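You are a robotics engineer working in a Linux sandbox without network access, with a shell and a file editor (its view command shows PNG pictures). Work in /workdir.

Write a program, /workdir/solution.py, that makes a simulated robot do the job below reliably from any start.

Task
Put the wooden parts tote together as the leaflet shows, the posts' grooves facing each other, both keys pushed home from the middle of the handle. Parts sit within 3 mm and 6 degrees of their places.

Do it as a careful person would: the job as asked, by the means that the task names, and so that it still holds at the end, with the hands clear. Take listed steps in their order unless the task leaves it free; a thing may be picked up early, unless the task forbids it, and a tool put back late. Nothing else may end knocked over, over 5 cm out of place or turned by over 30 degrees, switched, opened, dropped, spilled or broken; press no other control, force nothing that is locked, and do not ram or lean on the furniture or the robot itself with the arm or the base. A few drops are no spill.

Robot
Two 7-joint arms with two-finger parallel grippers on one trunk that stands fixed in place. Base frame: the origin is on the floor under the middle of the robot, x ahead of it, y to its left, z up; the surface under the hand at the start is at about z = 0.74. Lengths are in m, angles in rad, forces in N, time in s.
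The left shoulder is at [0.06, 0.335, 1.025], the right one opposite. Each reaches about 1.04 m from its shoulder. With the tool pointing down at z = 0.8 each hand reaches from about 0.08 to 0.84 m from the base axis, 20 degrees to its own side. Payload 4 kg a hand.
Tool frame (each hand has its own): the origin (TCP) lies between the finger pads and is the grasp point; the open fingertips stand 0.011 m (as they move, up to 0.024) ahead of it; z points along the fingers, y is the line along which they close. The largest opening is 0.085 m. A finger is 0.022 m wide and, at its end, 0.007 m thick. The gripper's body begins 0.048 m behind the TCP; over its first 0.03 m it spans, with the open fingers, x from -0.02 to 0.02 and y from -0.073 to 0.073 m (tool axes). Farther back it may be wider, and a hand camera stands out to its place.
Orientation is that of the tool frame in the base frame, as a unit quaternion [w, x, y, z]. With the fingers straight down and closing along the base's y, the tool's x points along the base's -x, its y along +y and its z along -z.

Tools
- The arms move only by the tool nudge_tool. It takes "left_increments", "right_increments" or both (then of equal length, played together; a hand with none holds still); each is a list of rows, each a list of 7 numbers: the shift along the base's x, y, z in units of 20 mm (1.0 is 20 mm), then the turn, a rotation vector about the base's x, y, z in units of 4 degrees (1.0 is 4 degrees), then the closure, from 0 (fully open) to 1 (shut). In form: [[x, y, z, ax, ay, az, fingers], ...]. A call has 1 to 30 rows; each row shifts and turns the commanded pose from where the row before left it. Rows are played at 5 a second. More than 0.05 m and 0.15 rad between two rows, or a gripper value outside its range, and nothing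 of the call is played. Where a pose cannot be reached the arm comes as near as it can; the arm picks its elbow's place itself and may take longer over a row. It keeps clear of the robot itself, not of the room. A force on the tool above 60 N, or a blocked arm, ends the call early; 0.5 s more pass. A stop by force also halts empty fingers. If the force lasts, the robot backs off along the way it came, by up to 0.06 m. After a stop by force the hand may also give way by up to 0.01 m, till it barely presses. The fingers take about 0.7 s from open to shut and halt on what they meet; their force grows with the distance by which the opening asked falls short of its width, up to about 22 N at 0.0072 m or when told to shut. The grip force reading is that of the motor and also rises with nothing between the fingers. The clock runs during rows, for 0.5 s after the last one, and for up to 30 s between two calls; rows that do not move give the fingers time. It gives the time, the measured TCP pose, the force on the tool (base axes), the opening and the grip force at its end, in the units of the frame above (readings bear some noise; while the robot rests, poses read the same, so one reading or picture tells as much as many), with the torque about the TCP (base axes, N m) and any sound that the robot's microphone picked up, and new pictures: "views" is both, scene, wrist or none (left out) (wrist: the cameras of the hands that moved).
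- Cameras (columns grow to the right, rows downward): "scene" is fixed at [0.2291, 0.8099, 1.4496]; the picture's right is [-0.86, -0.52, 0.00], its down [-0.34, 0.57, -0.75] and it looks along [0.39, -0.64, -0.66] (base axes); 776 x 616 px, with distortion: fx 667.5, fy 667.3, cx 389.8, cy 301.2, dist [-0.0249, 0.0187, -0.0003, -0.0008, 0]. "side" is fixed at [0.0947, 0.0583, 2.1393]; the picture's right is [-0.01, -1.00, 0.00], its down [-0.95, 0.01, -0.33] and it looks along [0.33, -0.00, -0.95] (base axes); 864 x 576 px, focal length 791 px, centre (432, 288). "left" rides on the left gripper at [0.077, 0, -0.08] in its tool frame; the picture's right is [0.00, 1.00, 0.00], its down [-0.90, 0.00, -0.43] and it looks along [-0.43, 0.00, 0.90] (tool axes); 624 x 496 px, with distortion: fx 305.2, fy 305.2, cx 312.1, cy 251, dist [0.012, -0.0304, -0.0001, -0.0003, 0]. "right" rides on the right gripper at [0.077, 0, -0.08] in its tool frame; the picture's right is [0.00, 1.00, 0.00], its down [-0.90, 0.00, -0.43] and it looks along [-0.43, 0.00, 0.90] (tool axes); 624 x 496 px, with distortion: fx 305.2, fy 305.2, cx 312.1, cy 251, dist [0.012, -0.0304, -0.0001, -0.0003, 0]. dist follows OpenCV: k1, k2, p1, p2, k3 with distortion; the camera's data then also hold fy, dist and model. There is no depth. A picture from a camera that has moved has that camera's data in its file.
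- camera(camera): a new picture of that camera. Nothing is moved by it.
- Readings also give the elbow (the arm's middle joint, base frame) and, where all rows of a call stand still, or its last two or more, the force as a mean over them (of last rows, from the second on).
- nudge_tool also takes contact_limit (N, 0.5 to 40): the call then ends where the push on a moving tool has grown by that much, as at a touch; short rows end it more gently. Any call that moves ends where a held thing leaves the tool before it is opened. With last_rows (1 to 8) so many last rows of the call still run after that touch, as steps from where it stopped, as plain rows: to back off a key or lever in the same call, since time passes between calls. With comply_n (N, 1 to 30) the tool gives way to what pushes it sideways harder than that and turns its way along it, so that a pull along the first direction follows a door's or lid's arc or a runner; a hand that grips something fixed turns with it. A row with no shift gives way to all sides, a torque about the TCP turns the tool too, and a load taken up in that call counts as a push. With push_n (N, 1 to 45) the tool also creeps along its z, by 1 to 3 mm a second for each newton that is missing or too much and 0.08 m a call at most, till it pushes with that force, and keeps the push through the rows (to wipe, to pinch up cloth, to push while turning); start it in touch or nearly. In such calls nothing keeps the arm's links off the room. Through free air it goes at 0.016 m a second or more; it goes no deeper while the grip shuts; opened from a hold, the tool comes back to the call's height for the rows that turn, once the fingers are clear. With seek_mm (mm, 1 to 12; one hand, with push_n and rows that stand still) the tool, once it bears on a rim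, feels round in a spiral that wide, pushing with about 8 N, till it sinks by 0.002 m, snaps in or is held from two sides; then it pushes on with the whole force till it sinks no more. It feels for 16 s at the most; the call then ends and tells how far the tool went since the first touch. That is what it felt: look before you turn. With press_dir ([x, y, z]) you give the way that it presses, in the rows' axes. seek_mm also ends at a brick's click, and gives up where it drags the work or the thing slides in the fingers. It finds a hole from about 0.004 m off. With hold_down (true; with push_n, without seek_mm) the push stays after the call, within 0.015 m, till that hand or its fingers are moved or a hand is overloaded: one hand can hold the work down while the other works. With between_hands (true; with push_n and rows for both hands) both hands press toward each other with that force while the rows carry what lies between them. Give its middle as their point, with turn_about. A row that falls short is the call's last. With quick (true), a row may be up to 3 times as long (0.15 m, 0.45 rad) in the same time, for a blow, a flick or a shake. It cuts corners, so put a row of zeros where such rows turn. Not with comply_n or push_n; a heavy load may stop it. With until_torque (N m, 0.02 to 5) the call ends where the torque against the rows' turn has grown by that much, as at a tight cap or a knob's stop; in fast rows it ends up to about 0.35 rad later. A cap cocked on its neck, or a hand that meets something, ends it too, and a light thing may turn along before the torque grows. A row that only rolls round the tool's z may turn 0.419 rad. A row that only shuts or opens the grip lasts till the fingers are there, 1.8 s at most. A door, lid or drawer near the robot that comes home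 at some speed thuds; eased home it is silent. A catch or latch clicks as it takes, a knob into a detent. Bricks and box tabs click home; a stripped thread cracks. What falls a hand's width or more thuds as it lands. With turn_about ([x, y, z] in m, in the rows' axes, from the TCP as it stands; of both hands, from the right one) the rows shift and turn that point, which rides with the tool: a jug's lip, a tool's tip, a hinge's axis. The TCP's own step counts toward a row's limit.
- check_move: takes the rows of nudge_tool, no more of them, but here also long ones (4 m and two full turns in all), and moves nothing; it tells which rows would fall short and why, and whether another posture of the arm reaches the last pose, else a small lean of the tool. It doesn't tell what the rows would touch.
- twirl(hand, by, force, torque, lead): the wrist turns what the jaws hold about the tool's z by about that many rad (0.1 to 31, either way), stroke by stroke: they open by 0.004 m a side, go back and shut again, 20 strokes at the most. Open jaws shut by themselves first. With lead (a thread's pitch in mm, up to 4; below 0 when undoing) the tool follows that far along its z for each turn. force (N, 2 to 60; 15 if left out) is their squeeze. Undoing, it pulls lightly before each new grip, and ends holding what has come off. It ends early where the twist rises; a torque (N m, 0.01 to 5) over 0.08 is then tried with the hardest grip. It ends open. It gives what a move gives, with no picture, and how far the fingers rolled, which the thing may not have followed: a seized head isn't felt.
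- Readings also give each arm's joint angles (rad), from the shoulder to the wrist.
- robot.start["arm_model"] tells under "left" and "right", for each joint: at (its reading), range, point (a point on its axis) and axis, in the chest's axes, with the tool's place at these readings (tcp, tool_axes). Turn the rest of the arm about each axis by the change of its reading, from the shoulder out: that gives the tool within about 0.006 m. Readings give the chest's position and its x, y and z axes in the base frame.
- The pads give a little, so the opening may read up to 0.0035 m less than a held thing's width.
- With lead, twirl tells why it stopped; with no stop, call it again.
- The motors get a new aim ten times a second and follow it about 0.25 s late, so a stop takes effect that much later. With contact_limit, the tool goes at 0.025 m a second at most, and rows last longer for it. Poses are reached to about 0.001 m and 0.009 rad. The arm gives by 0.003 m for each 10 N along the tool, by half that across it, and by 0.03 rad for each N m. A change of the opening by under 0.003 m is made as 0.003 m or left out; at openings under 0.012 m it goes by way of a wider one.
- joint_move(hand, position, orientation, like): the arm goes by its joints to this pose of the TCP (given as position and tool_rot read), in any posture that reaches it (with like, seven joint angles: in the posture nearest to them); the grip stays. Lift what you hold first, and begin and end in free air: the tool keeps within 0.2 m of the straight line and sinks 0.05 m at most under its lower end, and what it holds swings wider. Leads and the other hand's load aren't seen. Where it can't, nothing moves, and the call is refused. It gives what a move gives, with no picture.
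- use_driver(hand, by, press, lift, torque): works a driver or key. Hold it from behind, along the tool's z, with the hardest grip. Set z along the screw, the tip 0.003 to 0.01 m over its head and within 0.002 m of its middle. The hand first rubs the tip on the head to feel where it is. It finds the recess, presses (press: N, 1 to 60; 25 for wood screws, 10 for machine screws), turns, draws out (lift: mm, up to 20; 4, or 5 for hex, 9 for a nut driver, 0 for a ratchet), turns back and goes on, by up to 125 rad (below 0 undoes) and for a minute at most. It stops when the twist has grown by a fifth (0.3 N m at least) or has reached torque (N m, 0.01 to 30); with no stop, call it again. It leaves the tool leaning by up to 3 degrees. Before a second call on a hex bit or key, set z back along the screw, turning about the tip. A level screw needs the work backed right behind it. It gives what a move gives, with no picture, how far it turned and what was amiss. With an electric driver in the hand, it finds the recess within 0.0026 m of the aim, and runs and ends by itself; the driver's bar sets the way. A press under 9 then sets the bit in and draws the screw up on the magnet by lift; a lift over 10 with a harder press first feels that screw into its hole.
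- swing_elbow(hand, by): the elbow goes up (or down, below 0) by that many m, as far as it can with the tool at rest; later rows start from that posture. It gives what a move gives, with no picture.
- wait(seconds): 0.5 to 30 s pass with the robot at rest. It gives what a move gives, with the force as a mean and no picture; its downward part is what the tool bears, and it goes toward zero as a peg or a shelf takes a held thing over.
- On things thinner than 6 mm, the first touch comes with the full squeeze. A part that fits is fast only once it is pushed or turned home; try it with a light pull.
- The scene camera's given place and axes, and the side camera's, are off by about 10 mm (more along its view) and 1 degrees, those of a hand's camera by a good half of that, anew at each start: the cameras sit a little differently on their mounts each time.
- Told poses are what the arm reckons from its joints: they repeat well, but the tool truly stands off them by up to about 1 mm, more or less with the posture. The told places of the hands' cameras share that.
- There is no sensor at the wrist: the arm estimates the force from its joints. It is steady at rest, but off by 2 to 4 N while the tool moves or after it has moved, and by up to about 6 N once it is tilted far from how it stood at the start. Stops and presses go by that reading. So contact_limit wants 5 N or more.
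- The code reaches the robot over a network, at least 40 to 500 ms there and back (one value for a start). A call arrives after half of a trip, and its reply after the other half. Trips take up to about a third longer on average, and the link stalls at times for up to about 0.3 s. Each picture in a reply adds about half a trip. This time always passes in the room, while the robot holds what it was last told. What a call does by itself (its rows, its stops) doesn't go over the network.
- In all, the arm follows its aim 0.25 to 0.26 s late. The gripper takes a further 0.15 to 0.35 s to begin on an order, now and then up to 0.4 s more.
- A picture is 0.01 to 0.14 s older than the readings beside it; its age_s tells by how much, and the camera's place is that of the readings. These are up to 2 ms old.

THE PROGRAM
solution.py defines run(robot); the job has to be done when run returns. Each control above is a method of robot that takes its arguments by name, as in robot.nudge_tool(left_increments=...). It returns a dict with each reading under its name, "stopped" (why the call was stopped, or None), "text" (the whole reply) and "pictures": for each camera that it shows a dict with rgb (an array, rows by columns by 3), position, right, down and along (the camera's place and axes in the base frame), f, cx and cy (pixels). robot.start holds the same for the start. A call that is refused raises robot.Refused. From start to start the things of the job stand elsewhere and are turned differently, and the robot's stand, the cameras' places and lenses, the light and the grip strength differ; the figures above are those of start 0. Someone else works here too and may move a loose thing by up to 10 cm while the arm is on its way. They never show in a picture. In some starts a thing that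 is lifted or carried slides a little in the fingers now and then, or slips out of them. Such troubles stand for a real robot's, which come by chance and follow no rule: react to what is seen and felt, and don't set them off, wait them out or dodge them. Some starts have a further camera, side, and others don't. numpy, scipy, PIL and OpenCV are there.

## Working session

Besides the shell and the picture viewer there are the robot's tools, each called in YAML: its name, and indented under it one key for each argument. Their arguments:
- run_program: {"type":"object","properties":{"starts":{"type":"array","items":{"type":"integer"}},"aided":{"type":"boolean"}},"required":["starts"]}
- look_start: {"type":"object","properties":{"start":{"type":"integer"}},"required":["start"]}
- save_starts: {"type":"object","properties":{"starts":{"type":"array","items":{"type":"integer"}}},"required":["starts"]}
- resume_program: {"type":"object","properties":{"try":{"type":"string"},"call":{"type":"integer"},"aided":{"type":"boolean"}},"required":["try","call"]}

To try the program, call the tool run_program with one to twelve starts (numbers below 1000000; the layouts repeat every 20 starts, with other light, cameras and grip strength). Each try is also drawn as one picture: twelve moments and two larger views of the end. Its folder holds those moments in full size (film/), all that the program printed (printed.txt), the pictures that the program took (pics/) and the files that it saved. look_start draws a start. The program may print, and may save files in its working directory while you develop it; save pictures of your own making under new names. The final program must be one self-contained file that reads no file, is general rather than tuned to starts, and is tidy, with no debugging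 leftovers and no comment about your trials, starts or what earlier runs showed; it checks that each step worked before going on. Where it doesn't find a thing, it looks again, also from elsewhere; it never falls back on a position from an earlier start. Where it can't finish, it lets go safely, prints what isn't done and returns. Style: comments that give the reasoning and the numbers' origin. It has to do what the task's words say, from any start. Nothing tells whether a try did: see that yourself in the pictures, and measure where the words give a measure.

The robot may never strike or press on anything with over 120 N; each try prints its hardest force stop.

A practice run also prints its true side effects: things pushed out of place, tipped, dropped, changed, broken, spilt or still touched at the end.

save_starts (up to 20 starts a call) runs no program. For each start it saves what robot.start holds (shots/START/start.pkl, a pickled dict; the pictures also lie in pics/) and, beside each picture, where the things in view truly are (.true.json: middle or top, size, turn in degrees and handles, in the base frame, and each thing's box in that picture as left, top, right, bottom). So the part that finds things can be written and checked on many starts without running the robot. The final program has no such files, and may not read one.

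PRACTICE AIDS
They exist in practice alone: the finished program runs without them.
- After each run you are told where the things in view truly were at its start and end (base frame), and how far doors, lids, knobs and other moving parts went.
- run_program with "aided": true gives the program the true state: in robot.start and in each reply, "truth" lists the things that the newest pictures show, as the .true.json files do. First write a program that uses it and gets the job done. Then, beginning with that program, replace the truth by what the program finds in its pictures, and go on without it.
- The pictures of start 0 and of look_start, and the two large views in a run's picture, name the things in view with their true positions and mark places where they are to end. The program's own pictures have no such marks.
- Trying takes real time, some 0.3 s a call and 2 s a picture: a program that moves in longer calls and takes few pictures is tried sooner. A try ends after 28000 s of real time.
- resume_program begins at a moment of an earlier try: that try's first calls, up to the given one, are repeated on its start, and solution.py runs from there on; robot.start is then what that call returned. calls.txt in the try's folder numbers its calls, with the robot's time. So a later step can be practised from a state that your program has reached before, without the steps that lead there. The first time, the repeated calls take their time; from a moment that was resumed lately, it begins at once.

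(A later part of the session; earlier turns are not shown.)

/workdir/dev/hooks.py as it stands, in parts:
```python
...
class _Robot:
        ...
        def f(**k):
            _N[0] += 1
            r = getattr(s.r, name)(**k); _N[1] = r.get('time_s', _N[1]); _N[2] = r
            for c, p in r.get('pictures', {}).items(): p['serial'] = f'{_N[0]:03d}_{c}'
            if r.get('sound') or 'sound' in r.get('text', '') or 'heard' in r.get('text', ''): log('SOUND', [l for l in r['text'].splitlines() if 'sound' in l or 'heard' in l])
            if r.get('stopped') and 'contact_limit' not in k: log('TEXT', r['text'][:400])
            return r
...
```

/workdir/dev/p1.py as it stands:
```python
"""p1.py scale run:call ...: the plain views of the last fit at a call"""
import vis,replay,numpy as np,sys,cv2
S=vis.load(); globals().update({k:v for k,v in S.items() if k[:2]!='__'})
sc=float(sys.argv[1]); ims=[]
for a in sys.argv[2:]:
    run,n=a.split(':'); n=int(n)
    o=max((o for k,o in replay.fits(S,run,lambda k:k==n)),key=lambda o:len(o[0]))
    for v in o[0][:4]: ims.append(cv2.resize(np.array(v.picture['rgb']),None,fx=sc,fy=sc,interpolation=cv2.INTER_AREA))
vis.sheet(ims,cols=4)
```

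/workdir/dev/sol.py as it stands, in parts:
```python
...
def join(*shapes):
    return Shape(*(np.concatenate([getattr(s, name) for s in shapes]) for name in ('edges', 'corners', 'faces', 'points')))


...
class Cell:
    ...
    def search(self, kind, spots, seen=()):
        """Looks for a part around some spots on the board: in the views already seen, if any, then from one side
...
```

```bash
cd /workdir; grep -E "SITS" runs/019_start61/log.txt | tail -12 | cut -c1-160;  grep -E "^ *(82[0-9]|83[0-9]) " runs/019_start61/log.txt | grep -v borne | cut -c1-220; for r in runs/019_start*; do echo $r; grep SITS $r/log.txt | tail -12 | awk '{printf "%s ", $0; print ""}' | python3 -c "
import sys,re
o=[]
for l in sys.stdin:
    m=re.search(r'SITS (.*?) ([\d.]+) \[(.*?)\] \[(.*?)\]',l); p=list(map(float,m[3].split())); a=list(map(float,m[4].split()))
    o.append(f'{m[1][:5]} {m[2]} z{p[2]:.1f} a{max(map(abs,a)):.1f}')
print('   ',' | '.join(o))"; done
```

```text
1077 1549.4   SITS end panel 0.91 [-0.25 -0.1   0.14] [-0.1  -0.05  0.12] gain 5
1077 1549.4   SITS end panel 0.94 [-0.74  0.51 -0.47] [0.14 0.19 0.15] gain 0
1077 1549.4   SITS side panel 0.94 [0. 0. 0.] [0. 0. 0.] gain 2
1077 1549.4   SITS side panel 0.98 [-0.19  0.    0.75] [ 0.01 -0.02  0.  ] gain 2
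1077 1549.4   SITS short divider 0.9 [-0.17  0.46  0.35] [-0.09  0.11  0.  ] gain 0
1077 1549.4   SITS short divider 0.92 [-0.6  -0.08  0.14] [ 0.14  0.28 -0.11] gain 0
1077 1549.4   SITS short divider 0.95 [ 0.09 -0.44  0.21] [0.11 0.04 0.16] gain 0
1077 1549.4   SITS top rail 0.86 [-1.22 -0.92  6.97] [ 3.34 -1.04  0.74] gain 66
1077 1549.4   SITS top rail 0.93 [-0.21  0.15 -0.04] [-0.03  0.64 -0.03] gain 0
1077 1549.4   SITS handle 0.86 [ 0.19 -0.04  0.06] [-0.04  0.09  0.04] gain 0
1077 1549.4   SITS key 0.73 [0.11 0.08 0.8 ] [-1.92 -1.34 -0.02] gain 9
1077 1549.4   SITS key 0.82 [-0.23 -0.6   0.92] [-1.45  2.32 -0.15] gain 5
 820 1167.8    play left 3  err [ 0.4 -0.3  0.1] 0.25 F [ 0.2  1.2 -1.3] gap 36.0 swivel 6 roll -108  
 820 1167.8    poise [[-0.02, 0.22, -0.12], [-0.8, 0.22, 0.37]]
 821 1169.1    play left 3  err [-0.6 -0.1  0.2] 0.52 F [ 0.5 -1.  -0.2] gap 36.0 swivel 6 roll -108  
 821 1169.1    poise [[-0.17, 0.2, 0.93], [1.18, 0.2, -0.39]]
 822 1170.3    play left 3  err [0.6 0.  0.6] 0.52 F [0.2 1.3 0.2] gap 36.0 swivel 7 roll -108  
 822 1170.3    poise [[-1.37, 0.1, 1.33], [-0.02, 0.1, 0.01]]
 823 1172.3    play left 7 {'contact_limit': 6} err [-0.4  0.8  1. ] 0.55 F [ 0.3 -0.4  3.8] gap 36.0 swivel 7 roll -108  
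 823 1172.3   pushed to 4 [[0.28, -1.04, -0.01], [0.42, -1.03, 1.99]] [ 0.3 -0.4  3.8]
 824 1174.3    play left 12 {'contact_limit': 6} err [-0.6 -0.9 20.7] 0.14 F [ 0.2 -1.   0.5] gap 36.0 swivel 6 roll -107  stopped in row 7 (left hand): the force on the tool changed by as much as was asked; the commande
 824 1174.3   pushed to 34.5 [[0.84, 0.88, 18.31], [0.35, 0.88, 18.17]] [ 0.2 -1.   0.5]
 826 1174.3    slide [ 1. -2.] 8.0 82
 826 1174.3   observe 0.89 moved [-0.7  0.  -0.6] [-0.   7.2  0. ] base [0.66 0.08]
 826 1174.3   seen [[0.52, -2.54, 6.31], [0.22, -0.94, 32.17]]
 827 1177.5    play left 9 {'contact_limit': 15} err [0.7 0.5 0. ] 0.17 F [ 0.1 -2.1 -3.6] gap 36.0 swivel 6 roll -108  
 828 1179.1    play left 5 {'contact_limit': 15} err [0.  0.8 1.3] 0.4 F [ 2.2 -0.6 -0.3] gap 36.0 swivel 4 roll -103  
 830 1179.1    slide [0. 0.] 0.0 0
 830 1179.1   observe 0.9 moved [ 0.6  0.  -0.1] [0. 0. 0.] base [0.44 0.03]
 831 1181.1    play left 3  err [0.4 0.4 0.1] 0.32 F [ 1.8 -0.2  1.3] gap 36.0 swivel 4 roll -103  
 831 1181.1    poise [[0.2, -0.49, -0.19], [-0.87, -0.49, 0.3]]
 832 1182.3    play left 3  err [-0.1 -0.1  0.3] 0.3 F [ 1.9  0.5 -0.6] gap 36.0 swivel 4 roll -103  
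 832 1182.3    poise [[-0.26, -0.02, -0.15], [0.48, -0.02, 0.64]]
 833 1184.4    play left 7 {'contact_limit': 6} err [-0.   0.2  3.1] 0.19 F [ 0.9 -0.3  1.4] gap 36.0 swivel 4 roll -103  stopped in row 7 (left hand): the force on the tool changed by as much as was asked; the commanded
 833 1184.4   pushed to 4 [[0.01, 0.16, 3.12], [0.7, 0.16, 3.03]] [ 0.9 -0.3  1.4]
 835 1184.4    slide [0. 0.] 0.0 0
 835 1184.4   observe 0.92 moved [ 0.4 -0.  -0.1] [-0.1 -0.   0. ] base [0.28 0.14]
 835 1184.4   seen [[-0.98, -0.02, 30.82], [-0.31, -0.02, 30.84]]
 836 1186.5    play left 3 {'contact_limit': 15} err [-0.1  0.1 -0.2] 0.16 F [ 0.5 -0.9 -1.8] gap 36.0 swivel 4 roll -103  
 836 1186.5 TROUBLE the handle would not go in
 837 1187.3    play left 1 {'contact_limit': 20} err [ 0.   0.  -0.2] 0.0 F [ 0.5 -0.9 -1.8] gap 36.0 swivel 4 roll -103  
 838 1188.2    play right 1 {'contact_limit': 20} err [-0. -0. -0.] 0.0 F [ 1.3 -1.1  1.9] gap 85.2 swivel 2 roll 71  
 839 1189.6    play left 4  err [ 0.1 -0.2  0.2] 0.16 F [ 0.4 -0.8 -1.6] gap 36.0 swivel 4 roll -104  
runs/019_start60
    end p 0.91 z-0.0 a0.2 | end p 0.93 z-0.3 a0.2 | side  0.82 z0.0 a0.0 | side  0.99 z1.0 a0.1 | short 0.95 z0.5 a0.2 | short 0.92 z0.4 a0.3 | short 0.96 z0.5 a0.3 | top r 0.81 z-0.0 a0.4 | top r 0.88 z0.0 a0.2 | handl 0.86 z0.1 a0.1 | key 0.85 z1.1 a3.0 | key 0.82 z0.8 a2.0
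runs/019_start61
    end p 0.91 z0.1 a0.1 | end p 0.94 z-0.5 a0.2 | side  0.94 z0.0 a0.0 | side  0.98 z0.8 a0.0 | short 0.9 z0.3 a0.1 | short 0.92 z0.1 a0.3 | short 0.95 z0.2 a0.2 | top r 0.86 z7.0 a3.3 | top r 0.93 z-0.0 a0.6 | handl 0.86 z0.1 a0.1 | key 0.73 z0.8 a1.9 | key 0.82 z0.9 a2.3
runs/019_start62
    end p 0.95 z-0.3 a0.2 | end p 0.92 z-0.2 a0.1 | side  0.72 z0.0 a0.0 | side  0.98 z1.1 a0.1 | short 0.97 z0.4 a0.2 | short 0.95 z0.6 a0.6 | short 0.98 z0.5 a0.6 | top r 0.87 z0.1 a0.1 | top r 0.9 z-0.1 a0.1 | handl 0.85 z0.1 a0.0 | key 0.82 z0.8 a1.7 | key 0.77 z1.0 a2.9
runs/019_start63
    end p 0.89 z-0.2 a0.1 | end p 0.89 z-0.0 a0.1 | side  0.5 z0.8 a0.1 | side  0.99 z0.6 a0.1 | short 0.94 z0.1 a0.4 | short 0.91 z0.1 a0.2 | short 0.94 z0.2 a0.5 | top r 0.81 z0.1 a0.6 | top r 0.89 z-0.1 a0.1 | handl 0.83 z0.0 a0.2 | key 0.8 z0.8 a2.6 | key 0.81 z0.8 a2.3
runs/019_start64
    end p 0.92 z-0.2 a0.2 | end p 0.94 z-0.6 a0.6 | side  0.93 z0.6 a0.1 | side  0.35 z0.0 a0.0 | short 0.96 z0.5 a0.5 | short 0.96 z0.4 a0.2 | short 0.82 z0.6 a0.2 | top r 0.8 z-0.2 a1.3 | top r 0.85 z0.2 a2.5 | handl 0.93 z0.0 a0.5 | key 0.73 z0.5 a1.9 | key 0.83 z0.6 a2.8
runs/019_start65
    end p 0.95 z0.1 a0.2 | end p 0.95 z-0.4 a0.2 | side  0.47 z0.0 a0.0 | side  0.99 z1.1 a0.1 | short 0.96 z0.2 a0.8 | short 0.81 z0.1 a0.3 | short 0.96 z0.3 a0.2 | top r 0.72 z0.3 a3.1 | top r 0.87 z0.0 a0.7 | handl 0.85 z0.1 a0.1 | key 0.77 z0.8 a2.0 | key 0.84 z0.4 a1.7
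runs/019_start66
    end p 0.94 z-0.2 a0.3 | end p 0.96 z-0.4 a0.2 | side  0.88 z0.0 a0.0 | side  0.98 z-0.2 a0.2 | short 0.93 z0.4 a0.9 | short 0.87 z0.2 a0.1 | short 0.94 z0.3 a1.0 | top r 0.79 z0.1 a0.6 | top r 0.91 z-0.0 a0.4 | handl 0.88 z0.0 a0.2 | key 0.84 z1.0 a1.7 | key 0.84 z0.8 a2.4
runs/019_start67
    end p 0.91 z-0.1 a0.1 | end p 0.94 z-0.5 a0.3 | side  0.76 z0.5 a0.2 | side  0.59 z0.0 a0.0 | short 0.94 z0.7 a0.2 | short 0.69 z0.3 a0.2 | short 0.94 z0.5 a0.2 | top r 0.87 z0.0 a1.3 | top r 0.88 z0.2 a2.9 | handl 0.87 z0.1 a0.4 | key 0.72 z0.7 a1.0 | key 0.78 z1.1 a1.6
runs/019_start68
    end p 0.95 z-0.2 a0.4 | end p 0.95 z-0.4 a0.1 | side  0.2 z0.0 a0.0 | side  0.99 z0.2 a0.1 | short 0.94 z0.3 a0.1 | short 0.96 z0.1 a0.5 | short 0.97 z0.2 a0.2 | top r 0.87 z-0.3 a1.6 | top r 0.89 z-0.1 a0.3 | handl 0.83 z0.1 a0.1 | key 0.81 z0.6 a2.4 | key 0.83 z0.6 a1.9
runs/019_start69
    end p 0.92 z-0.3 a0.1 | end p 0.89 z-0.2 a0.2 | side  0 z0.0 a0.0 | side  0.98 z0.3 a0.2 | short 0.84 z0.2 a0.5 | short 0.94 z0.0 a0.3 | short 0.95 z-0.1 a0.7 | top r 0.67 z0.1 a2.1 | top r 0.82 z0.1 a0.5 | handl 0.85 z-0.0 a0.3 | key 0.73 z1.4 a3.9 | key 0.71 z1.2 a4.0
runs/019_start71
    end p 0.94 z-0.3 a0.2 | end p 0.89 z-0.1 a0.2 | side  0.98 z-0.0 a0.1 | side  0.98 z0.8 a0.1 | short 0.98 z0.5 a0.8 | short 0.94 z0.4 a0.7 | short 0.98 z0.6 a0.1 | top r 0.81 z0.8 a4.8 | top r 0.94 z-0.1 a0.5 | handl 0.87 z0.0 a0.0 | key 0.79 z0.4 a1.8 | key 0.83 z0.7 a2.1
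runs/019_start79
    end p 0.93 z-0.2 a0.1 | end p 0.96 z-0.6 a0.2 | side  0.35 z0.0 a0.0 | side  0.98 z-0.1 a0.0 | short 0.97 z0.2 a0.3 | short 0.93 z0.1 a0.5 | short 0.82 z0.1 a0.5 | top r 0.88 z0.1 a0.7 | top r 0.94 z0.0 a0.4 | handl 0.86 z0.2 a0.1 | key 0.74 z1.1 a1.2 | key 0.84 z0.6 a2.7
```

```bash
cd /workdir; python3 - <<'EOF'
from PIL import Image
import glob
fs=sorted(glob.glob('/workdir/runs/019_start61/film/*')); print([f.split('/')[-1] for f in fs])
EOF
cd dev; python3 p1.py 0.6 019_start61:826 019_start61:835
```

```text
['00_0s.png', '01_48s.png', '02_84s.png', '03_166s.png', '04_261s.png', '05_365s.png', '06_560s.png', '07_731s.png', '08_902s.png', '09_1111s.png', '10_1297s.png', '11_1564s.png']
```

View /workdir/v/a.png

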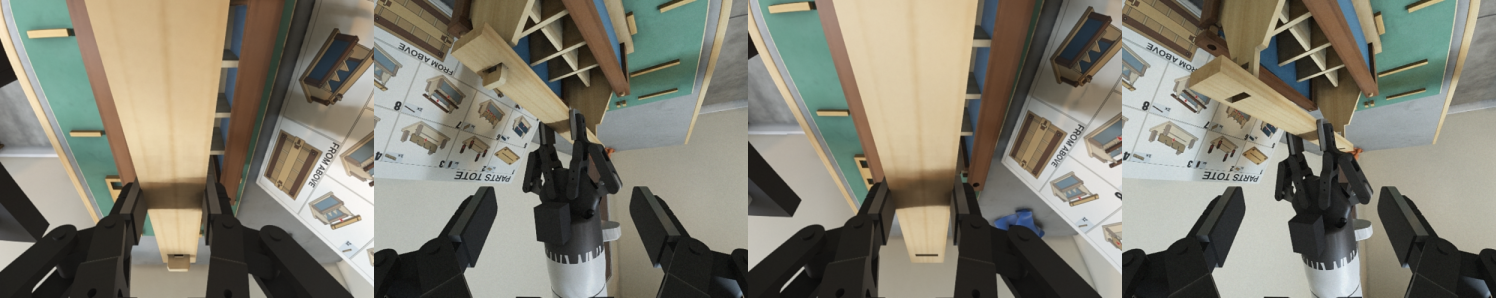

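```bash
cd /workdir; f() { grep -vE "   play|raised|TRUTH|candidate|slide \[|host |patches key \[\]" runs/019_start$1/log.txt | grep -B$2 -A$3 -E "$4" | cut -c1-170; }; echo 66; f 66 3 0 "not where it was"; grep -E "FOUND|audit|LAY|HANDOVER" runs/019_start66/log.txt | cut -c1-150; echo 69; f 69 4 0 "not where it was";  grep -E "FOUND|audit|LAY|HANDOVER" runs/019_start69/log.txt | cut -c1-150; echo 79;  f 79 4 0 "not where it was"; grep -E "FOUND|audit|LAY|HANDOVER|DRAG" runs/019_start79/log.txt | cut -c1-150; echo 71; grep -B8 "missed the key" runs/019_start71/log.txt | cut -c1-220
```

```text
66
 741 1055.8 PLAN short divider [  0. -51.] right from [  35. -321.] tool z [ 0.   -0.21 -0.98] y [-1.  0.  0.] at [ 0. 38. 67.] area 130
 747 1073.7   pick look [-0.08 -4.8   3.78] [-6.19 -0.07 -0.04] arm [ 0.04  0.08 -0.01]
 747 1073.7    borne out 102 102 across 3 3
 747 1073.7 TROUBLE the short divider is not where it was
--
 794 1132.3 PLAN short divider [  0. -51.] right from [  35. -321.] tool z [ 0.   -0.21 -0.98] y [1. 0. 0.] at [ 0. 38. 67.] area 130
 798 1146.4   pick look [0.45 2.58 7.47] [-1.34 -0.29 -0.01] arm [-0.24 -0.15  0.05]
 798 1146.4    borne out 68 72 across 18 22
 798 1146.4 TROUBLE the short divider is not where it was
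--
 899 1307.3 PLAN short divider [0. 0.] right from [  35. -321.] tool z [-0.   -0.26 -0.97] y [-1.  0. -0.] at [ 0. 27. 61.] area 520
 908 1322.6   pick look [-0.06 -5.06  5.03] [-6.62 -0.12  0.  ] arm [-0.11  0.49 -0.74]
 908 1322.6    borne out 99 99 across 4 4
 908 1322.6 TROUBLE the short divider is not where it was
--
 958 1397.5 PLAN short divider [0. 0.] right from [  35. -321.] tool z [-0.    0.26 -0.97] y [-1.  0. -0.] at [ -0. -27.  60.] area 520
 964 1416.0   pick look [ 0.48 -5.23  3.84] [-1.35 -0.37 -0.19] arm [ 0.21 -0.24  0.06]
 964 1416.0    borne out 80 86 across 25 31
 964 1416.0 TROUBLE the short divider is not where it was
--
1007 1469.7 PLAN short divider [0. 0.] right from [  35. -321.] tool z [-0.   -0.26 -0.97] y [ 1. -0. -0.] at [ 0. 27. 60.] area 520
1012 1485.1   pick look [0.18 2.01 5.51] [-0.92 -0.03  0.03] arm [-0.22 -0.14 -0.13]
1012 1485.1    borne out 74 81 across 22 28
1012 1485.1 TROUBLE the short divider is not where it was
 741 1055.8 FOUND short divider [  34.6 -320.9   30.1] up [-0.  0.  1.] heading -90
 794 1132.3 FOUND short divider [  34.7 -320.8   29.9] up [-0.  0.  1.] heading -90
 849 1219.2 FOUND short divider [  34.7 -320.8   29.8] up [0. 0. 1.] heading 90
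 958 1397.5 FOUND short divider [  34.7 -320.9   29.9] up [-0. -0.  1.] heading -90
1007 1469.7 FOUND short divider [  34.7 -320.8   29.9] up [-0.  0.  1.] heading -90
1059 1554.5 FOUND short divider [  34.7 -320.9   29.9] up [-0. -0.  1.] heading -90
1273 1864.4 FOUND key [ -53.9 -411.3    7.8] up [-0.01 -0.    1.  ] heading -45
1389 2038.7 FOUND key [ -56.1 -294.6    7.5] up [-0.01 -0.01  1.  ] heading -131
69
 705 1122.1    borne out 198 256 across 14 15
 705 1122.1 PLAN top rail [-60.   0.] left from [-140.  285.] tool z [ 0.    0.41 -0.91] y [-1.  0.  0.] at [ 0. -5. 22.] area 130
 713 1135.2   pick look [-0.05 -0.45  0.08] [-0.01  0.   -0.59] arm [-2.27 -0.49  0.5 ]
 713 1135.2    borne out 130 143 across 0 5
 713 1135.2 TROUBLE the top rail is not where it was
 578  912.5 FOUND short divider [  32.  -342.6   29.9] up [0.14 0.   0.99] heading 90
 761 1205.4 FOUND top rail [-140.2  285.    12.1] up [ 0.01 -0.    1.  ] heading -90
 866 1371.3 FOUND key [ -28.8 -375.     7.7] up [-0.    0.01  1.  ] heading 0
 967 1543.0 FOUND key [ -29.  -314.9    7.7] up [0. 0. 1.] heading 0
79
 612  902.1    borne out 59 59 across 4 4
 612  902.1 PLAN short divider [  0. -51.] right from [  35. -345.] tool z [ 0.   -0.21 -0.98] y [-1.  0.  0.] at [ 0. 38. 67.] area 130
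 621  917.0   pick look [-0.9  -0.11  0.  ] [ 0.   -0.59  0.03] arm [-0.22  0.58  0.25]
 621  917.0    borne out 56 115 across 1 4
 621  917.0 TROUBLE the short divider is not where it was
 403  581.2 FOUND end panel [  33.4 -316.4   61.8] up [0.82 0.03 0.58] heading 93
 403  581.2    audit short divider 37 119
 664  972.6 FOUND short divider [  31.9 -345.    30. ] up [ 0.14 -0.    0.99] heading 90
 901 1312.7 FOUND key [-116.1 -415.3   -6. ] up [1.   0.02 0.01] heading 22
 901 1312.7 DRAG key right [-24. -42.   0.] tool z [-0.34 -0.   -0.94] at [10. -2.  9.]
 940 1379.6 FOUND key [-139.9 -440.6   -6.1] up [ 1.    0.01 -0.01] heading 18
 949 1404.5 HANDOVER right [  0. -13.  27.] [ 0.  0. -1.]
1058 1571.3 FOUND key [-174.1 -304.5    7.6] up [ 0.01 -0.01  1.  ] heading 145
1066 1593.4 LAY right [ -70. -280.    0.] up [0. 0. 1.]
71
1034 1478.4    play right 6  err [ 0.1  0.7 -0.8] 0.27 F [-0.8 -0.1 -2. ] gap 23.9 swivel 6 roll -100  
1035 1479.5    play right 2  err [-0.1  0.6 -0.8] 0.37 F [-0.8 -0.2 -1.8] gap 23.9 swivel 6 roll -100  
1036 1481.5    play left 7  err [ 0.2  0.6 -0.8] 0.35 F [-0.2  0.9  0.4] gap 35.1 swivel -3 roll 61  
1037 1483.7    play left 8  err [0.3 0.2 0.6] 0.31 F [1.4 0.3 1.1] gap 35.1 swivel -1 roll 29  
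1038 1483.7   pick look [-0.23 -0.47  2.78] [ 3.84 -0.19 -0.41] arm [-1.94  0.14 -2.83]
1038 1483.7    borne out 22 34 across 8 20
1039 1486.6    play left 9 {'contact_limit': 8} err [0.6 0.7 4.8] 0.4 F [0.4 1.  1. ] gap 35.1 swivel 0 roll 25  stopped in row 9 (left hand): the force on the tool changed by as much as was asked; the commanded pose now
1040 1487.7    play left 3  err [0.2 0.  0.1] 0.0 F [ 0.5 -0.6  0.7] gap 35.1 swivel -1 roll 28  
1040 1487.7 TROUBLE the fingers missed the key
```

```bash
cd /workdir; f() { grep -vE "   play|raised|TRUTH|candidate|borne|host |patches key \[\]|grooves" runs/019_start$1/log.txt | grep -B$2 -A$3 -E "$4" | cut -c1-170; }; echo 66; f 66 34 0 "post would not"; echo 63; f 63 34 0 "post would not"; echo 61;  f 61 14 0 "slid too far"
```

```text
66
 184  288.1   pushed to 16.5 [[0.39, -0.49, 0.54], [0.42, -0.53, 0.53]] [-1.5 -1.2  4.7]
 186  288.1    slide [0. 0.] 0.0 0
 186  288.1   observe 0.91 moved [-0.2  0.   0.3] [-0.1  0.1 -0.1] base [ 0.03 -0.04]
 186  288.1   seen [[-0.24, -0.44, -0.03], [-0.16, -0.51, 0.11]]
 190  292.2   SITS post 0.97 [-0.38 -0.68 -0.18] [-0.29  0.24  0.16] gain 0
 190  292.2 PLAN post [-60. 105.] right from [-130. -310.] tool z [-0.41  0.   -0.91] y [0. 1. 0.] at [ 5.  0. 92.] area 130
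 202  308.3   pick look [ 0.04  0.1  -0.01] [ 0.01 -0.15 -0.13] arm [-0.05 -0.43  0.13]
 217  335.8   watch 12 doubt [0.16, 0.23] [  0. 193. 134.]
 225  346.9    slide [-1.  1.] 1.6 11
 225  346.9   observe 0.8 moved [-1.3  0.1  1.1] [ 0.2  1.5 -0. ] base [ 0.22 -0.54]
 228  349.4    slide [0. 0.] 0.0 0
 228  349.4   observe 0.84 moved [ 0.1  0.1 -0. ] [-0.1  0.3 -0.1] base [ 0.18 -0.91]
 229  352.0    poise [[0.08, -0.44, 0.84], [0.06, -0.41, 0.92]]
 230  353.3    poise [[-0.06, -0.04, -0.04], [-0.08, -0.01, -0.02]]
 231  355.4   pushed to 4 [[-0.38, 0.09, 3.07], [-0.41, 0.12, 3.09]] [-1.9 -2.3  3.9]
 233  355.4    slide [0. 0.] -0.8 1
 233  355.4   observe 0.83 moved [-0.3 -0.  -0.1] [-0.1 -1.  -0. ] base [ 0.23 -0.85]
 233  355.4   seen [[1.11, -0.08, 13.21], [1.08, -0.05, 12.77]]
 237  359.0    slide [ 2. -2.] 0.8 2
 237  359.0   observe 0.8 moved [0.1 0.  0.3] [0.  1.2 0.1] base [ 0.15 -0.86]
 238  361.5    poise [[0.51, -0.06, 0.29], [0.6, -0.15, 0.17]]
 239  362.8    poise [[0.28, -0.09, 0.66], [0.37, -0.18, 0.61]]
 240  364.9   pushed to 4 [[-0.09, 0.14, 2.59], [-0.0, 0.05, 2.47]] [-2.  -1.5  3. ]
 242  364.9    slide [0. 0.] -0.8 1
 242  364.9   observe 0.85 moved [-0.2 -0.  -0.2] [ 0.  -1.1 -0.1] base [ 0.26 -0.8 ]
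 242  364.9   seen [[1.16, 0.21, 13.19], [1.29, 0.08, 12.66]]
 246  368.5    slide [-1.  1.] 0.8 2
 246  368.5   observe 0.86 moved [-0.1  0.   0.5] [0.1 0.9 0.2] base [ 0.3  -0.72]
 247  371.0    poise [[0.2, -0.2, -1.9], [0.17, -0.17, -1.68]]
 248  372.9   pushed to 4 [[-0.52, 0.19, 2.31], [-0.55, 0.22, 2.48]] [-1.8 -2.1  3.2]
 249  374.4   pushed to 16.5 [[-0.59, 0.32, 12.24], [-0.62, 0.35, 12.34]] [-1.4 -1.3 -0.3]
 251  374.4    slide [0. 0.] -0.8 1
 251  374.4   observe 0.86 moved [ 0.2  0.  -0.6] [ 0.  -1.3  0.1] base [ 0.19 -0.75]
 251  374.4   seen [[1.54, 0.57, 13.24], [1.48, 0.64, 12.87]]
 252  376.9 TROUBLE the post would not go in
63
 148  242.9   pushed to 16.5 [[0.22, 0.04, 0.42], [0.23, 0.04, 0.47]] [-1.3 -0.1  3.5]
 150  242.9    slide [0. 0.] 0.0 0
 150  242.9   observe 0.9 moved [-0.2 -0.   0.2] [-0. -0.  0.] base [0.08 0.06]
 150  242.9   seen [[0.21, 0.26, -0.02], [0.21, 0.25, 0.01]]
 154  247.2   SITS post 0.85 [ 0.22  0.14 -0.13] [-0.21 -0.05  0.12] gain 0
 154  247.2 PLAN post [-60. 105.] right from [-130. -250.] tool z [ 0.    0.21 -0.98] y [1. 0. 0.] at [ 0. -2. 92.] area 130
 165  265.8   pick look [-0.37  0.14 -0.02] [0.   0.19 0.01] arm [ 0.09  0.17 -0.08]
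 173  282.1   watch 8 doubt [0.15, 0.2] [ -1. 237.  88.]
 181  293.2    slide [-7. -2.] 5.6 31
 181  293.2   observe 0.68 moved [-7.4  0.2 -1.7] [-0.5  5.7 -0.1] base [0.16 0.1 ]
 184  296.1    slide [-1.  7.] -0.8 2
 184  296.1   observe 0.77 moved [0.1 0.  0.2] [ 0.2 -0.2  0.1] base [0.   0.08]
 185  298.6    poise [[0.12, 0.26, -0.01], [0.09, 0.29, 0.1]]
 186  300.8   pushed to 4 [[0.22, -0.14, -0.21], [0.19, -0.11, -0.1]] [-0.3 -1.4 -0.6]
 187  302.2   pushed to 16.5 [[0.02, 0.36, 8.79], [-0.01, 0.39, 8.9]] [-0.9 -1.2 -0.3]
 189  302.2    slide [-2.  8.] -0.0 2
 189  302.2   observe 0.79 moved [ 0.  -0.  -0.3] [-0.  -0.1 -0. ] base [0.03 0.08]
 189  302.2   seen [[-0.07, -0.02, 8.99], [-0.06, -0.03, 9.11]]
 193  306.1    slide [0. 0.] 0.0 0
 193  306.1   observe 0.77 moved [-0.  0.  0.] [ 0.1  0.  -0.1] base [0.01 0.08]
 194  308.7    poise [[0.24, 0.35, 0.57], [0.27, 0.31, 0.45]]
 195  310.8   pushed to 4 [[0.33, 0.13, -0.01], [0.37, 0.09, -0.18]] [ 1.2 -1.3  0.9]
 196  312.4   pushed to 16.5 [[0.32, 0.33, 8.91], [0.35, 0.29, 8.7]] [ 0.  -1.9  1.6]
 198  312.4    slide [-2.  8.] -0.0 2
 198  312.4   observe 0.8 moved [ 0.1 -0.  -0.1] [ 0.  -0.4  0.1] base [0.12 0.06]
 198  312.4   seen [[-0.04, -0.15, 9.09], [-0.01, -0.17, 9.04]]
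 202  316.1    slide [-1.  2.] 0.8 0
 202  316.1   observe 0.77 moved [ 0. -0. -0.] [-0.1 -0.  -0. ] base [0.01 0.05]
 203  318.6    poise [[-0.1, -0.31, -0.12], [-0.1, -0.32, 0.09]]
 204  320.7   pushed to 4 [[0.51, -0.13, -0.02], [0.51, -0.13, 0.19]] [-0.8 -0.3  0.4]
 205  322.2   pushed to 16.5 [[0.13, -0.02, 8.56], [0.13, -0.03, 8.81]] [-1.4 -1.7  1.2]
 207  322.2    slide [0. 0.] 0.0 0
 207  322.2   observe 0.78 moved [ 0.1  0.  -0.1] [ 0.1 -0.1 -0. ] base [0.02 0.05]
 207  322.2   seen [[0.04, -0.02, 8.99], [0.07, -0.05, 9.25]]
 208  324.9 TROUBLE the post would not go in
61
 534  762.2   pushed to 4 [[0.12, 0.22, 0.39], [-0.41, 0.22, 0.17]] [0.3 0.3 1.4]
 535  768.7   pushed to 82.5 [[0.15, 0.13, 0.33], [-0.37, 0.14, -0.17]] [-0.2 -0.2  3.3]
 537  768.7    slide [0. 0.] 0.0 0
 537  768.7   observe 0.79 moved [0.2 0.2 0. ] [ 0.1 -0.1 -0.1] base [0.16 0.05]
 537  768.7   seen [[-0.16, 0.15, 0.03], [-0.33, 0.16, -0.08]]
 541  772.0   SITS side panel 0.94 [-0.47 -0.05 -0.06] [ 0.06  0.18 -0.09] gain 0
 565  805.6   SITS long divider 0.9 [ 0.41 -0.39  0.46] [ 0.02 -0.16  0.02] gain 0
 565  805.6 PLAN short divider [ 0. 51.] right from [ -30. -205.] tool z [ 0.    0.21 -0.98] y [1. 0. 0.] at [  0. -38.  67.] area 130
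 570  814.5   pick look [-0.05 -0.07  0.01] [ 0.01 -0.04 -0.1 ] arm [-0.41 -0.17 -0.02]
 583  839.0   watch 9 doubt [0.23, 0.42] [  7. 153. 186.]
 588  844.2    slide [1. 0.] -5.6 45
 588  844.2   observe 0.97 moved [ 0.7 -0.   0.4] [-0.  -5.6  0.2] base [0.2  0.04]
 591  846.6    slide [0. 0.] 0.0 0
 591  846.6   observe 0.98 moved [ 0.5  0.  -0. ] [-0.1  0.1 -0. ] base [0.28 0.01]
 591  846.6 TROUBLE the short divider has slid too far in the fingers
```

```bash
cd /workdir; sed -n '/^class Marks/,$p' src/20_vision.py; sed -n '/^class Link/,/^class Thing/p' src/00_geometry.py; sed -n '/^class Thing/,$p' src/00_geometry.py | head -50
```

```text
class Marks:
    """Points, about 5 px apart, along those edges of the things (or of one of them) that a view should show."""

    def __init__(self, view, things, only=None):
        self.view, self.things = view, things
        scene, owners = view.scene(things)
        edge_owner = np.repeat(np.arange(len(things)), [len(thing.kind.shape.edges) for thing in things])
        start, span = scene.edges[:, 0], scene.edges[:, 1] - scene.edges[:, 0]
        nearest = np.maximum(norm(start + span / 2, axis=1) - norm(span, axis=1) / 3, 60)
        across = norm(np.cross(span, unit(start + span / 2)), axis=1)
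        counts = np.clip(across * view.focal[0] / nearest / 5, 1, 80).astype(int)
        if only:
            counts[edge_owner != things.index(only)] = 0
        edge = np.repeat(np.arange(len(counts)), counts)
        share = (np.arange(len(edge)) - np.repeat(np.cumsum(counts) - counts, counts) + 0.5) / counts[edge]
        points = start[edge] + span[edge] * share[:, None]
        keep = np.flatnonzero((points[:, 2] > 20) & view.shows(view.project(points)))
        keep = keep[cast(scene, points[keep] / points[keep, 2:])[0] > points[keep, 2] - 0.3]
        edge, share = edge[keep], share[keep]
        self.owner = edge_owner[edge]
        ends = np.concatenate([thing.kind.shape.edges for thing in things])[edge]
        self.local = ends[:, 0] + (ends[:, 1] - ends[:, 0]) * share[:, None]
        self.direction = unit(ends[:, 1] - ends[:, 0])
        self.locate()

        # What lies to either side says how plain the edge will be, and which way its tint changes.
        colours = np.array([thing.kind.colour for thing in things] + [UNKNOWN, UNKNOWN])
        (depth0, block0, face0), (depth1, block1, face1) = (
            cast(scene, view.rays(self.pixels + 0.7 * side * self.normals)) for side in (-1, 1))
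        colour0, colour1 = colours[owners[block0]], colours[owners[block1]]
        self.step = unit(TINTS[colour1] - TINTS[colour0]) * ((colour0 != UNKNOWN) & (colour1 != UNKNOWN))[:, None]
        self.weight = np.select([colour0 != colour1, (face0 * face1).sum(1) < 0.9, abs(depth0 - depth1) > 4],
                                [1, 0.6, 0.3], 0)

        # Edges less than 3 px apart run together in the picture; only the plainest is to be trusted.
        i, j = cKDTree(self.pixels).query_pairs(5, output_type='ndarray').T
        gap = abs(((self.pixels[i] - self.pixels[j]) * self.normals[i]).sum(1))
        rivals = (abs((self.normals[i] * self.normals[j]).sum(1)) > 0.9) & (gap > 0.4) & (gap < 3)
        i, j = np.r_[i[rivals], j[rivals]], np.r_[j[rivals], i[rivals]]
        self.weight[i[self.weight[j] >= self.weight[i]]] *= 0.15

    def locate(self):
        """Brings the marks' points (in the camera's frame), pixels and normals up to date."""
        to_camera = inv(self.view.pose)
        poses = np.array([to_camera @ thing.pose for thing in self.things])[self.owner]
        self.points = np.einsum('nij,nj->ni', poses[:, :3, :3], self.local) + poses[:, :3, 3]
        self.pixels = self.view.project(self.points)
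        ahead = self.view.project(self.points + 0.1 * np.einsum('nij,nj->ni', poses[:, :3, :3], self.direction))
        self.normals = unit(ahead - self.pixels)[:, ::-1] * (-1, 1)

    def slopes(self, columns):
        """How many pixels each mark moves along its normal per unit of each unknown."""
        eye = self.view.pose
        pull = np.stack([((self.view.project(self.points + 0.01 * axis) - self.pixels) * self.normals).sum(1)
                         for axis in (X, Y, Z)], 1)
        pull, points = 100 * pull @ eye[:3, :3].T, carry(eye, self.points)
        slopes = -leverage(self.view.links, points, pull, columns)
        for k in np.unique(self.owner):
            rows = self.owner == k
            slopes[rows] += leverage(self.things[k].links, points[rows], pull[rows], columns)
        return slopes

    def profiles(self, reach):
        """Along each mark's normal, every half pixel: the offset, the picture's slope, and its
        contrast where the slope has a peak.  A tint that changes the wrong way (a shadow, say) counts less."""
        steps = np.arange(-reach - 2, reach + 2.01, 0.5)
        spots = self.pixels[:, None] + steps[:, None] * self.normals[:, None]
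        aside = 1.5 * self.normals[:, None, ::-1] * (-1, 1)
        rgb = sum(sample(self.view.rgb, spots + s * aside, cv2.INTER_CUBIC) for s in (-1, 0, 1)).clip(0) / 3
        slope = norm(rgb[:, 4:-2] - rgb[:, 2:-4], axis=2)
        contrast = slope / (rgb[:, 3:-3].mean(2) + 40)
        tints = tint_of(rgb)
        agrees = ((tints[:, 6:] - tints[:, :-6]) * self.step[:, None]).sum(2)
        contrast *= np.where(self.step.any(1)[:, None], np.clip(0.3 + agrees / 0.1, 0.15, 1), 1)
        contrast[:, 1:-1] *= (slope[:, 1:-1] >= slope[:, :-2]) & (slope[:, 1:-1] > slope[:, 2:])
        contrast[:, [0, -1]] = 0
        return steps[3:-3], slope, contrast

    def measure(self, reach):
        """For each mark, how far along its normal the picture's edge lies, and how plain it is."""
        steps, slope, contrast = self.profiles(reach)
        rows = np.arange(len(slope))
        best = (np.sqrt(contrast) * np.exp(-(steps / reach) ** 2))[:, 1:-1].argmax(1) + 1
        before, at, after = (slope[rows, best + k] for k in (-1, 0, 1))
        offset = steps[best] + 0.25 * np.clip((before - after) / np.minimum(before - 2 * at + after, -1e-6), -1, 1)
        return offset, plainness(contrast[rows, best])

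    def found(self):
        """For each mark, how surely the picture has an edge within a pixel of it."""
        self.locate()
        offset, plain = self.measure(1.5)
        return np.minimum(2 * plain, 1) * (abs(offset) < 1)


def plainness(contrast):
    """From 0 to 1.  The cameras' grain alone gives contrasts of up to about 0.03."""
    return np.clip((contrast - 0.03) / 0.1, 0, 1)


def marks_in(views, things, only=None):
    return [marks for marks in (Marks(view, things, only) for view in views) if len(marks.owner)]


Support = namedtuple('Support', 'found expected')


def support(all_marks, things):
    """For each thing, the weight of its marks that have an edge under them, and that of all."""
    tally = np.zeros((len(things), 2))
    for marks in all_marks:
        np.add.at(tally, marks.owner, np.c_[marks.found() * marks.weight, marks.weight])
    return {thing: Support(*row) for thing, row in zip(things, tally)}


def borne_out(views, things, thing):
    """The share of a thing's edges that the views show.  A long part that has slid lengthwise still has
    most of its edges in place, so those across its length must show too."""
    marks = marks_in(views, things, thing)
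    if not marks:
        return 0
    found, weight, across = map(np.concatenate, zip(*((m.found(), m.weight, abs(m.direction[:, 1]) < 0.5) for m in marks)))
    #DEV log('   borne out', round(found @ weight), round(weight.sum()), 'across', round(found @ (weight * across)), round(weight @ across), level=2)
    return min(found @ weight / (weight.sum() + 1), (found @ (weight * across) + 3) / (0.8 * weight @ across + 3))


def fit(views, things, reaches=(4, 3, 2, 1.5), only=None, links=None):
    """Sets the links' slack so that the things' edges fall on the pictures', looking for each within a
    shrinking reach (px).  All links with play take part, unless one thing or some links are named.
    Returns the support."""
    #DEV record_fit(views, things, reaches, only)
    columns, firmness = unknowns(links or ([only.own] if only else [link for item in (*views, *things) for link in item.links]))
    for k, reach in enumerate(reaches):
        if k % 2 == 0:
            all_marks = marks_in(views, things, only)
        if not all_marks:
            break
        rows = []
        for marks in all_marks:
            marks.locate()
            rows.append((*marks.measure(reach), marks.weight, marks.slopes(columns)))
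        offset, plain, weight, slopes = map(np.concatenate, zip(*rows))
        slack = np.concatenate([link.slack for link in columns])
        change = np.zeros(len(slack))
        for _ in range(4):
            trust = plain * weight / MARK_ERROR ** 2 / (1 + ((offset - slopes @ change) / (reach / 3)) ** 2)
            change = np.linalg.solve(slopes.T @ (slopes * trust[:, None]) + np.diag(firmness),
                                     slopes.T @ (trust * offset) - firmness * slack)
        for link, own in columns.items():
            link.slack = link.slack + change[own]
    return support(all_marks, things)


def vote(views, things, thing, moves):
    """Which of many moves of a thing's own link (rows of six numbers) lays the most of its marks on
    edges.  This reaches much farther than a fit.  Returns the move and its gain over staying.  Each mm
    costs half a mark, lest a long thing be moved along its length for nothing."""
    reach = 45
    columns, _ = unknowns([thing.own])
    moves = np.r_[np.zeros((1, 6)), moves]
    score = -0.5 * norm(moves[:, :3], axis=1)
    for marks in marks_in(views, things, thing):
        steps, _, contrast = marks.profiles(reach)
        merit = np.float32(plainness(contrast) * marks.weight[:, None])
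        merit = cv2.GaussianBlur(cv2.dilate(merit, np.ones((1, 5))), (5, 1), 1)
        spot = np.rint(np.float32(2 * marks.slopes(columns)) @ np.float32(moves.T)).astype(int) + len(steps) // 2
        score += np.take_along_axis(merit, spot.clip(0, len(steps) - 1), 1).sum(0)
    return moves[score.argmax()], score.max() - score[0]


@functools.cache
def bare_mat():
    """The board from above, 4 mm to a pixel and the kit's origin in the middle: 1 where the mat is bare."""
    image = np.zeros((256, 256), np.float32)
    covers = [FIXTURES.shape, BASE.shape] + [kind.shape.at(shift(x, y, z)) for kind, x, y, z, _ in RACKED]
    for shape, value in [(GREEN_MAT.shape, 1)] + [(shape, 0) for shape in covers]:
        for corners in shape.corners:
            cv2.fillConvexPoly(image, cv2.convexHull(np.int32(np.rint(corners[:, :2] / 4 + 127.5))), value)
    return cv2.GaussianBlur(image, (0, 0), 1.2)


def find_board(view, yaws):
    """The kit's pose by one view, and the area of green (mm2) that bears it out.  Whatever is green
    lies on the mat's own plane, so the green pixels are laid on that plane and the bare mat
    is slid over them."""
    z, corner, size = TABLE_Z + BOARD, np.array([-350, -1100]), (460, 550)
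    ground = np.stack(np.meshgrid(*(4. * np.arange(n) for n in size), [z]), -1)[:, :, 0] + (*corner, 0)
    points = carry(inv(view.pose), ground)
    pixels = view.project(points)
    green = sample(np.float32(view.colours == MAT), pixels) * (view.shows(pixels) & (points[..., 2] > 0))
    best = 0, SAME
    for yaw in yaws:
        pattern = cv2.warpAffine(bare_mat(), cv2.getRotationMatrix2D((127.5, 127.5), -yaw, 1), (256, 256))
        _, area, _, place = cv2.minMaxLoc(cv2.matchTemplate(np.float32(green), pattern, cv2.TM_CCORR))
        if 16 * area > best[0]:
            best = 16 * area, shift(*(corner + 4 * (np.array(place) + 127.5)), z) @ turn(Z, yaw)
    return best[::-1]
class Link:
    """One step in a chain of poses: where it should be, how far it may be off (one standard
    deviation, in mm and degrees along its own axes), and how far it was last seen to be off."""

    def __init__(self, home, play=(0,) * 6):
        self.set(home, play)

    def set(self, home, play=(0,) * 6):
        self.put(home)
        self.play = np.r_[play[:3], np.radians(play[3:])]

    def put(self, home):
        self.home, self.slack = home, np.zeros(6)

    @property
    def pose(self):
        return self.home @ twist(self.slack)


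def chained(links):
    return functools.reduce(np.matmul, [link.pose for link in links], SAME)
```

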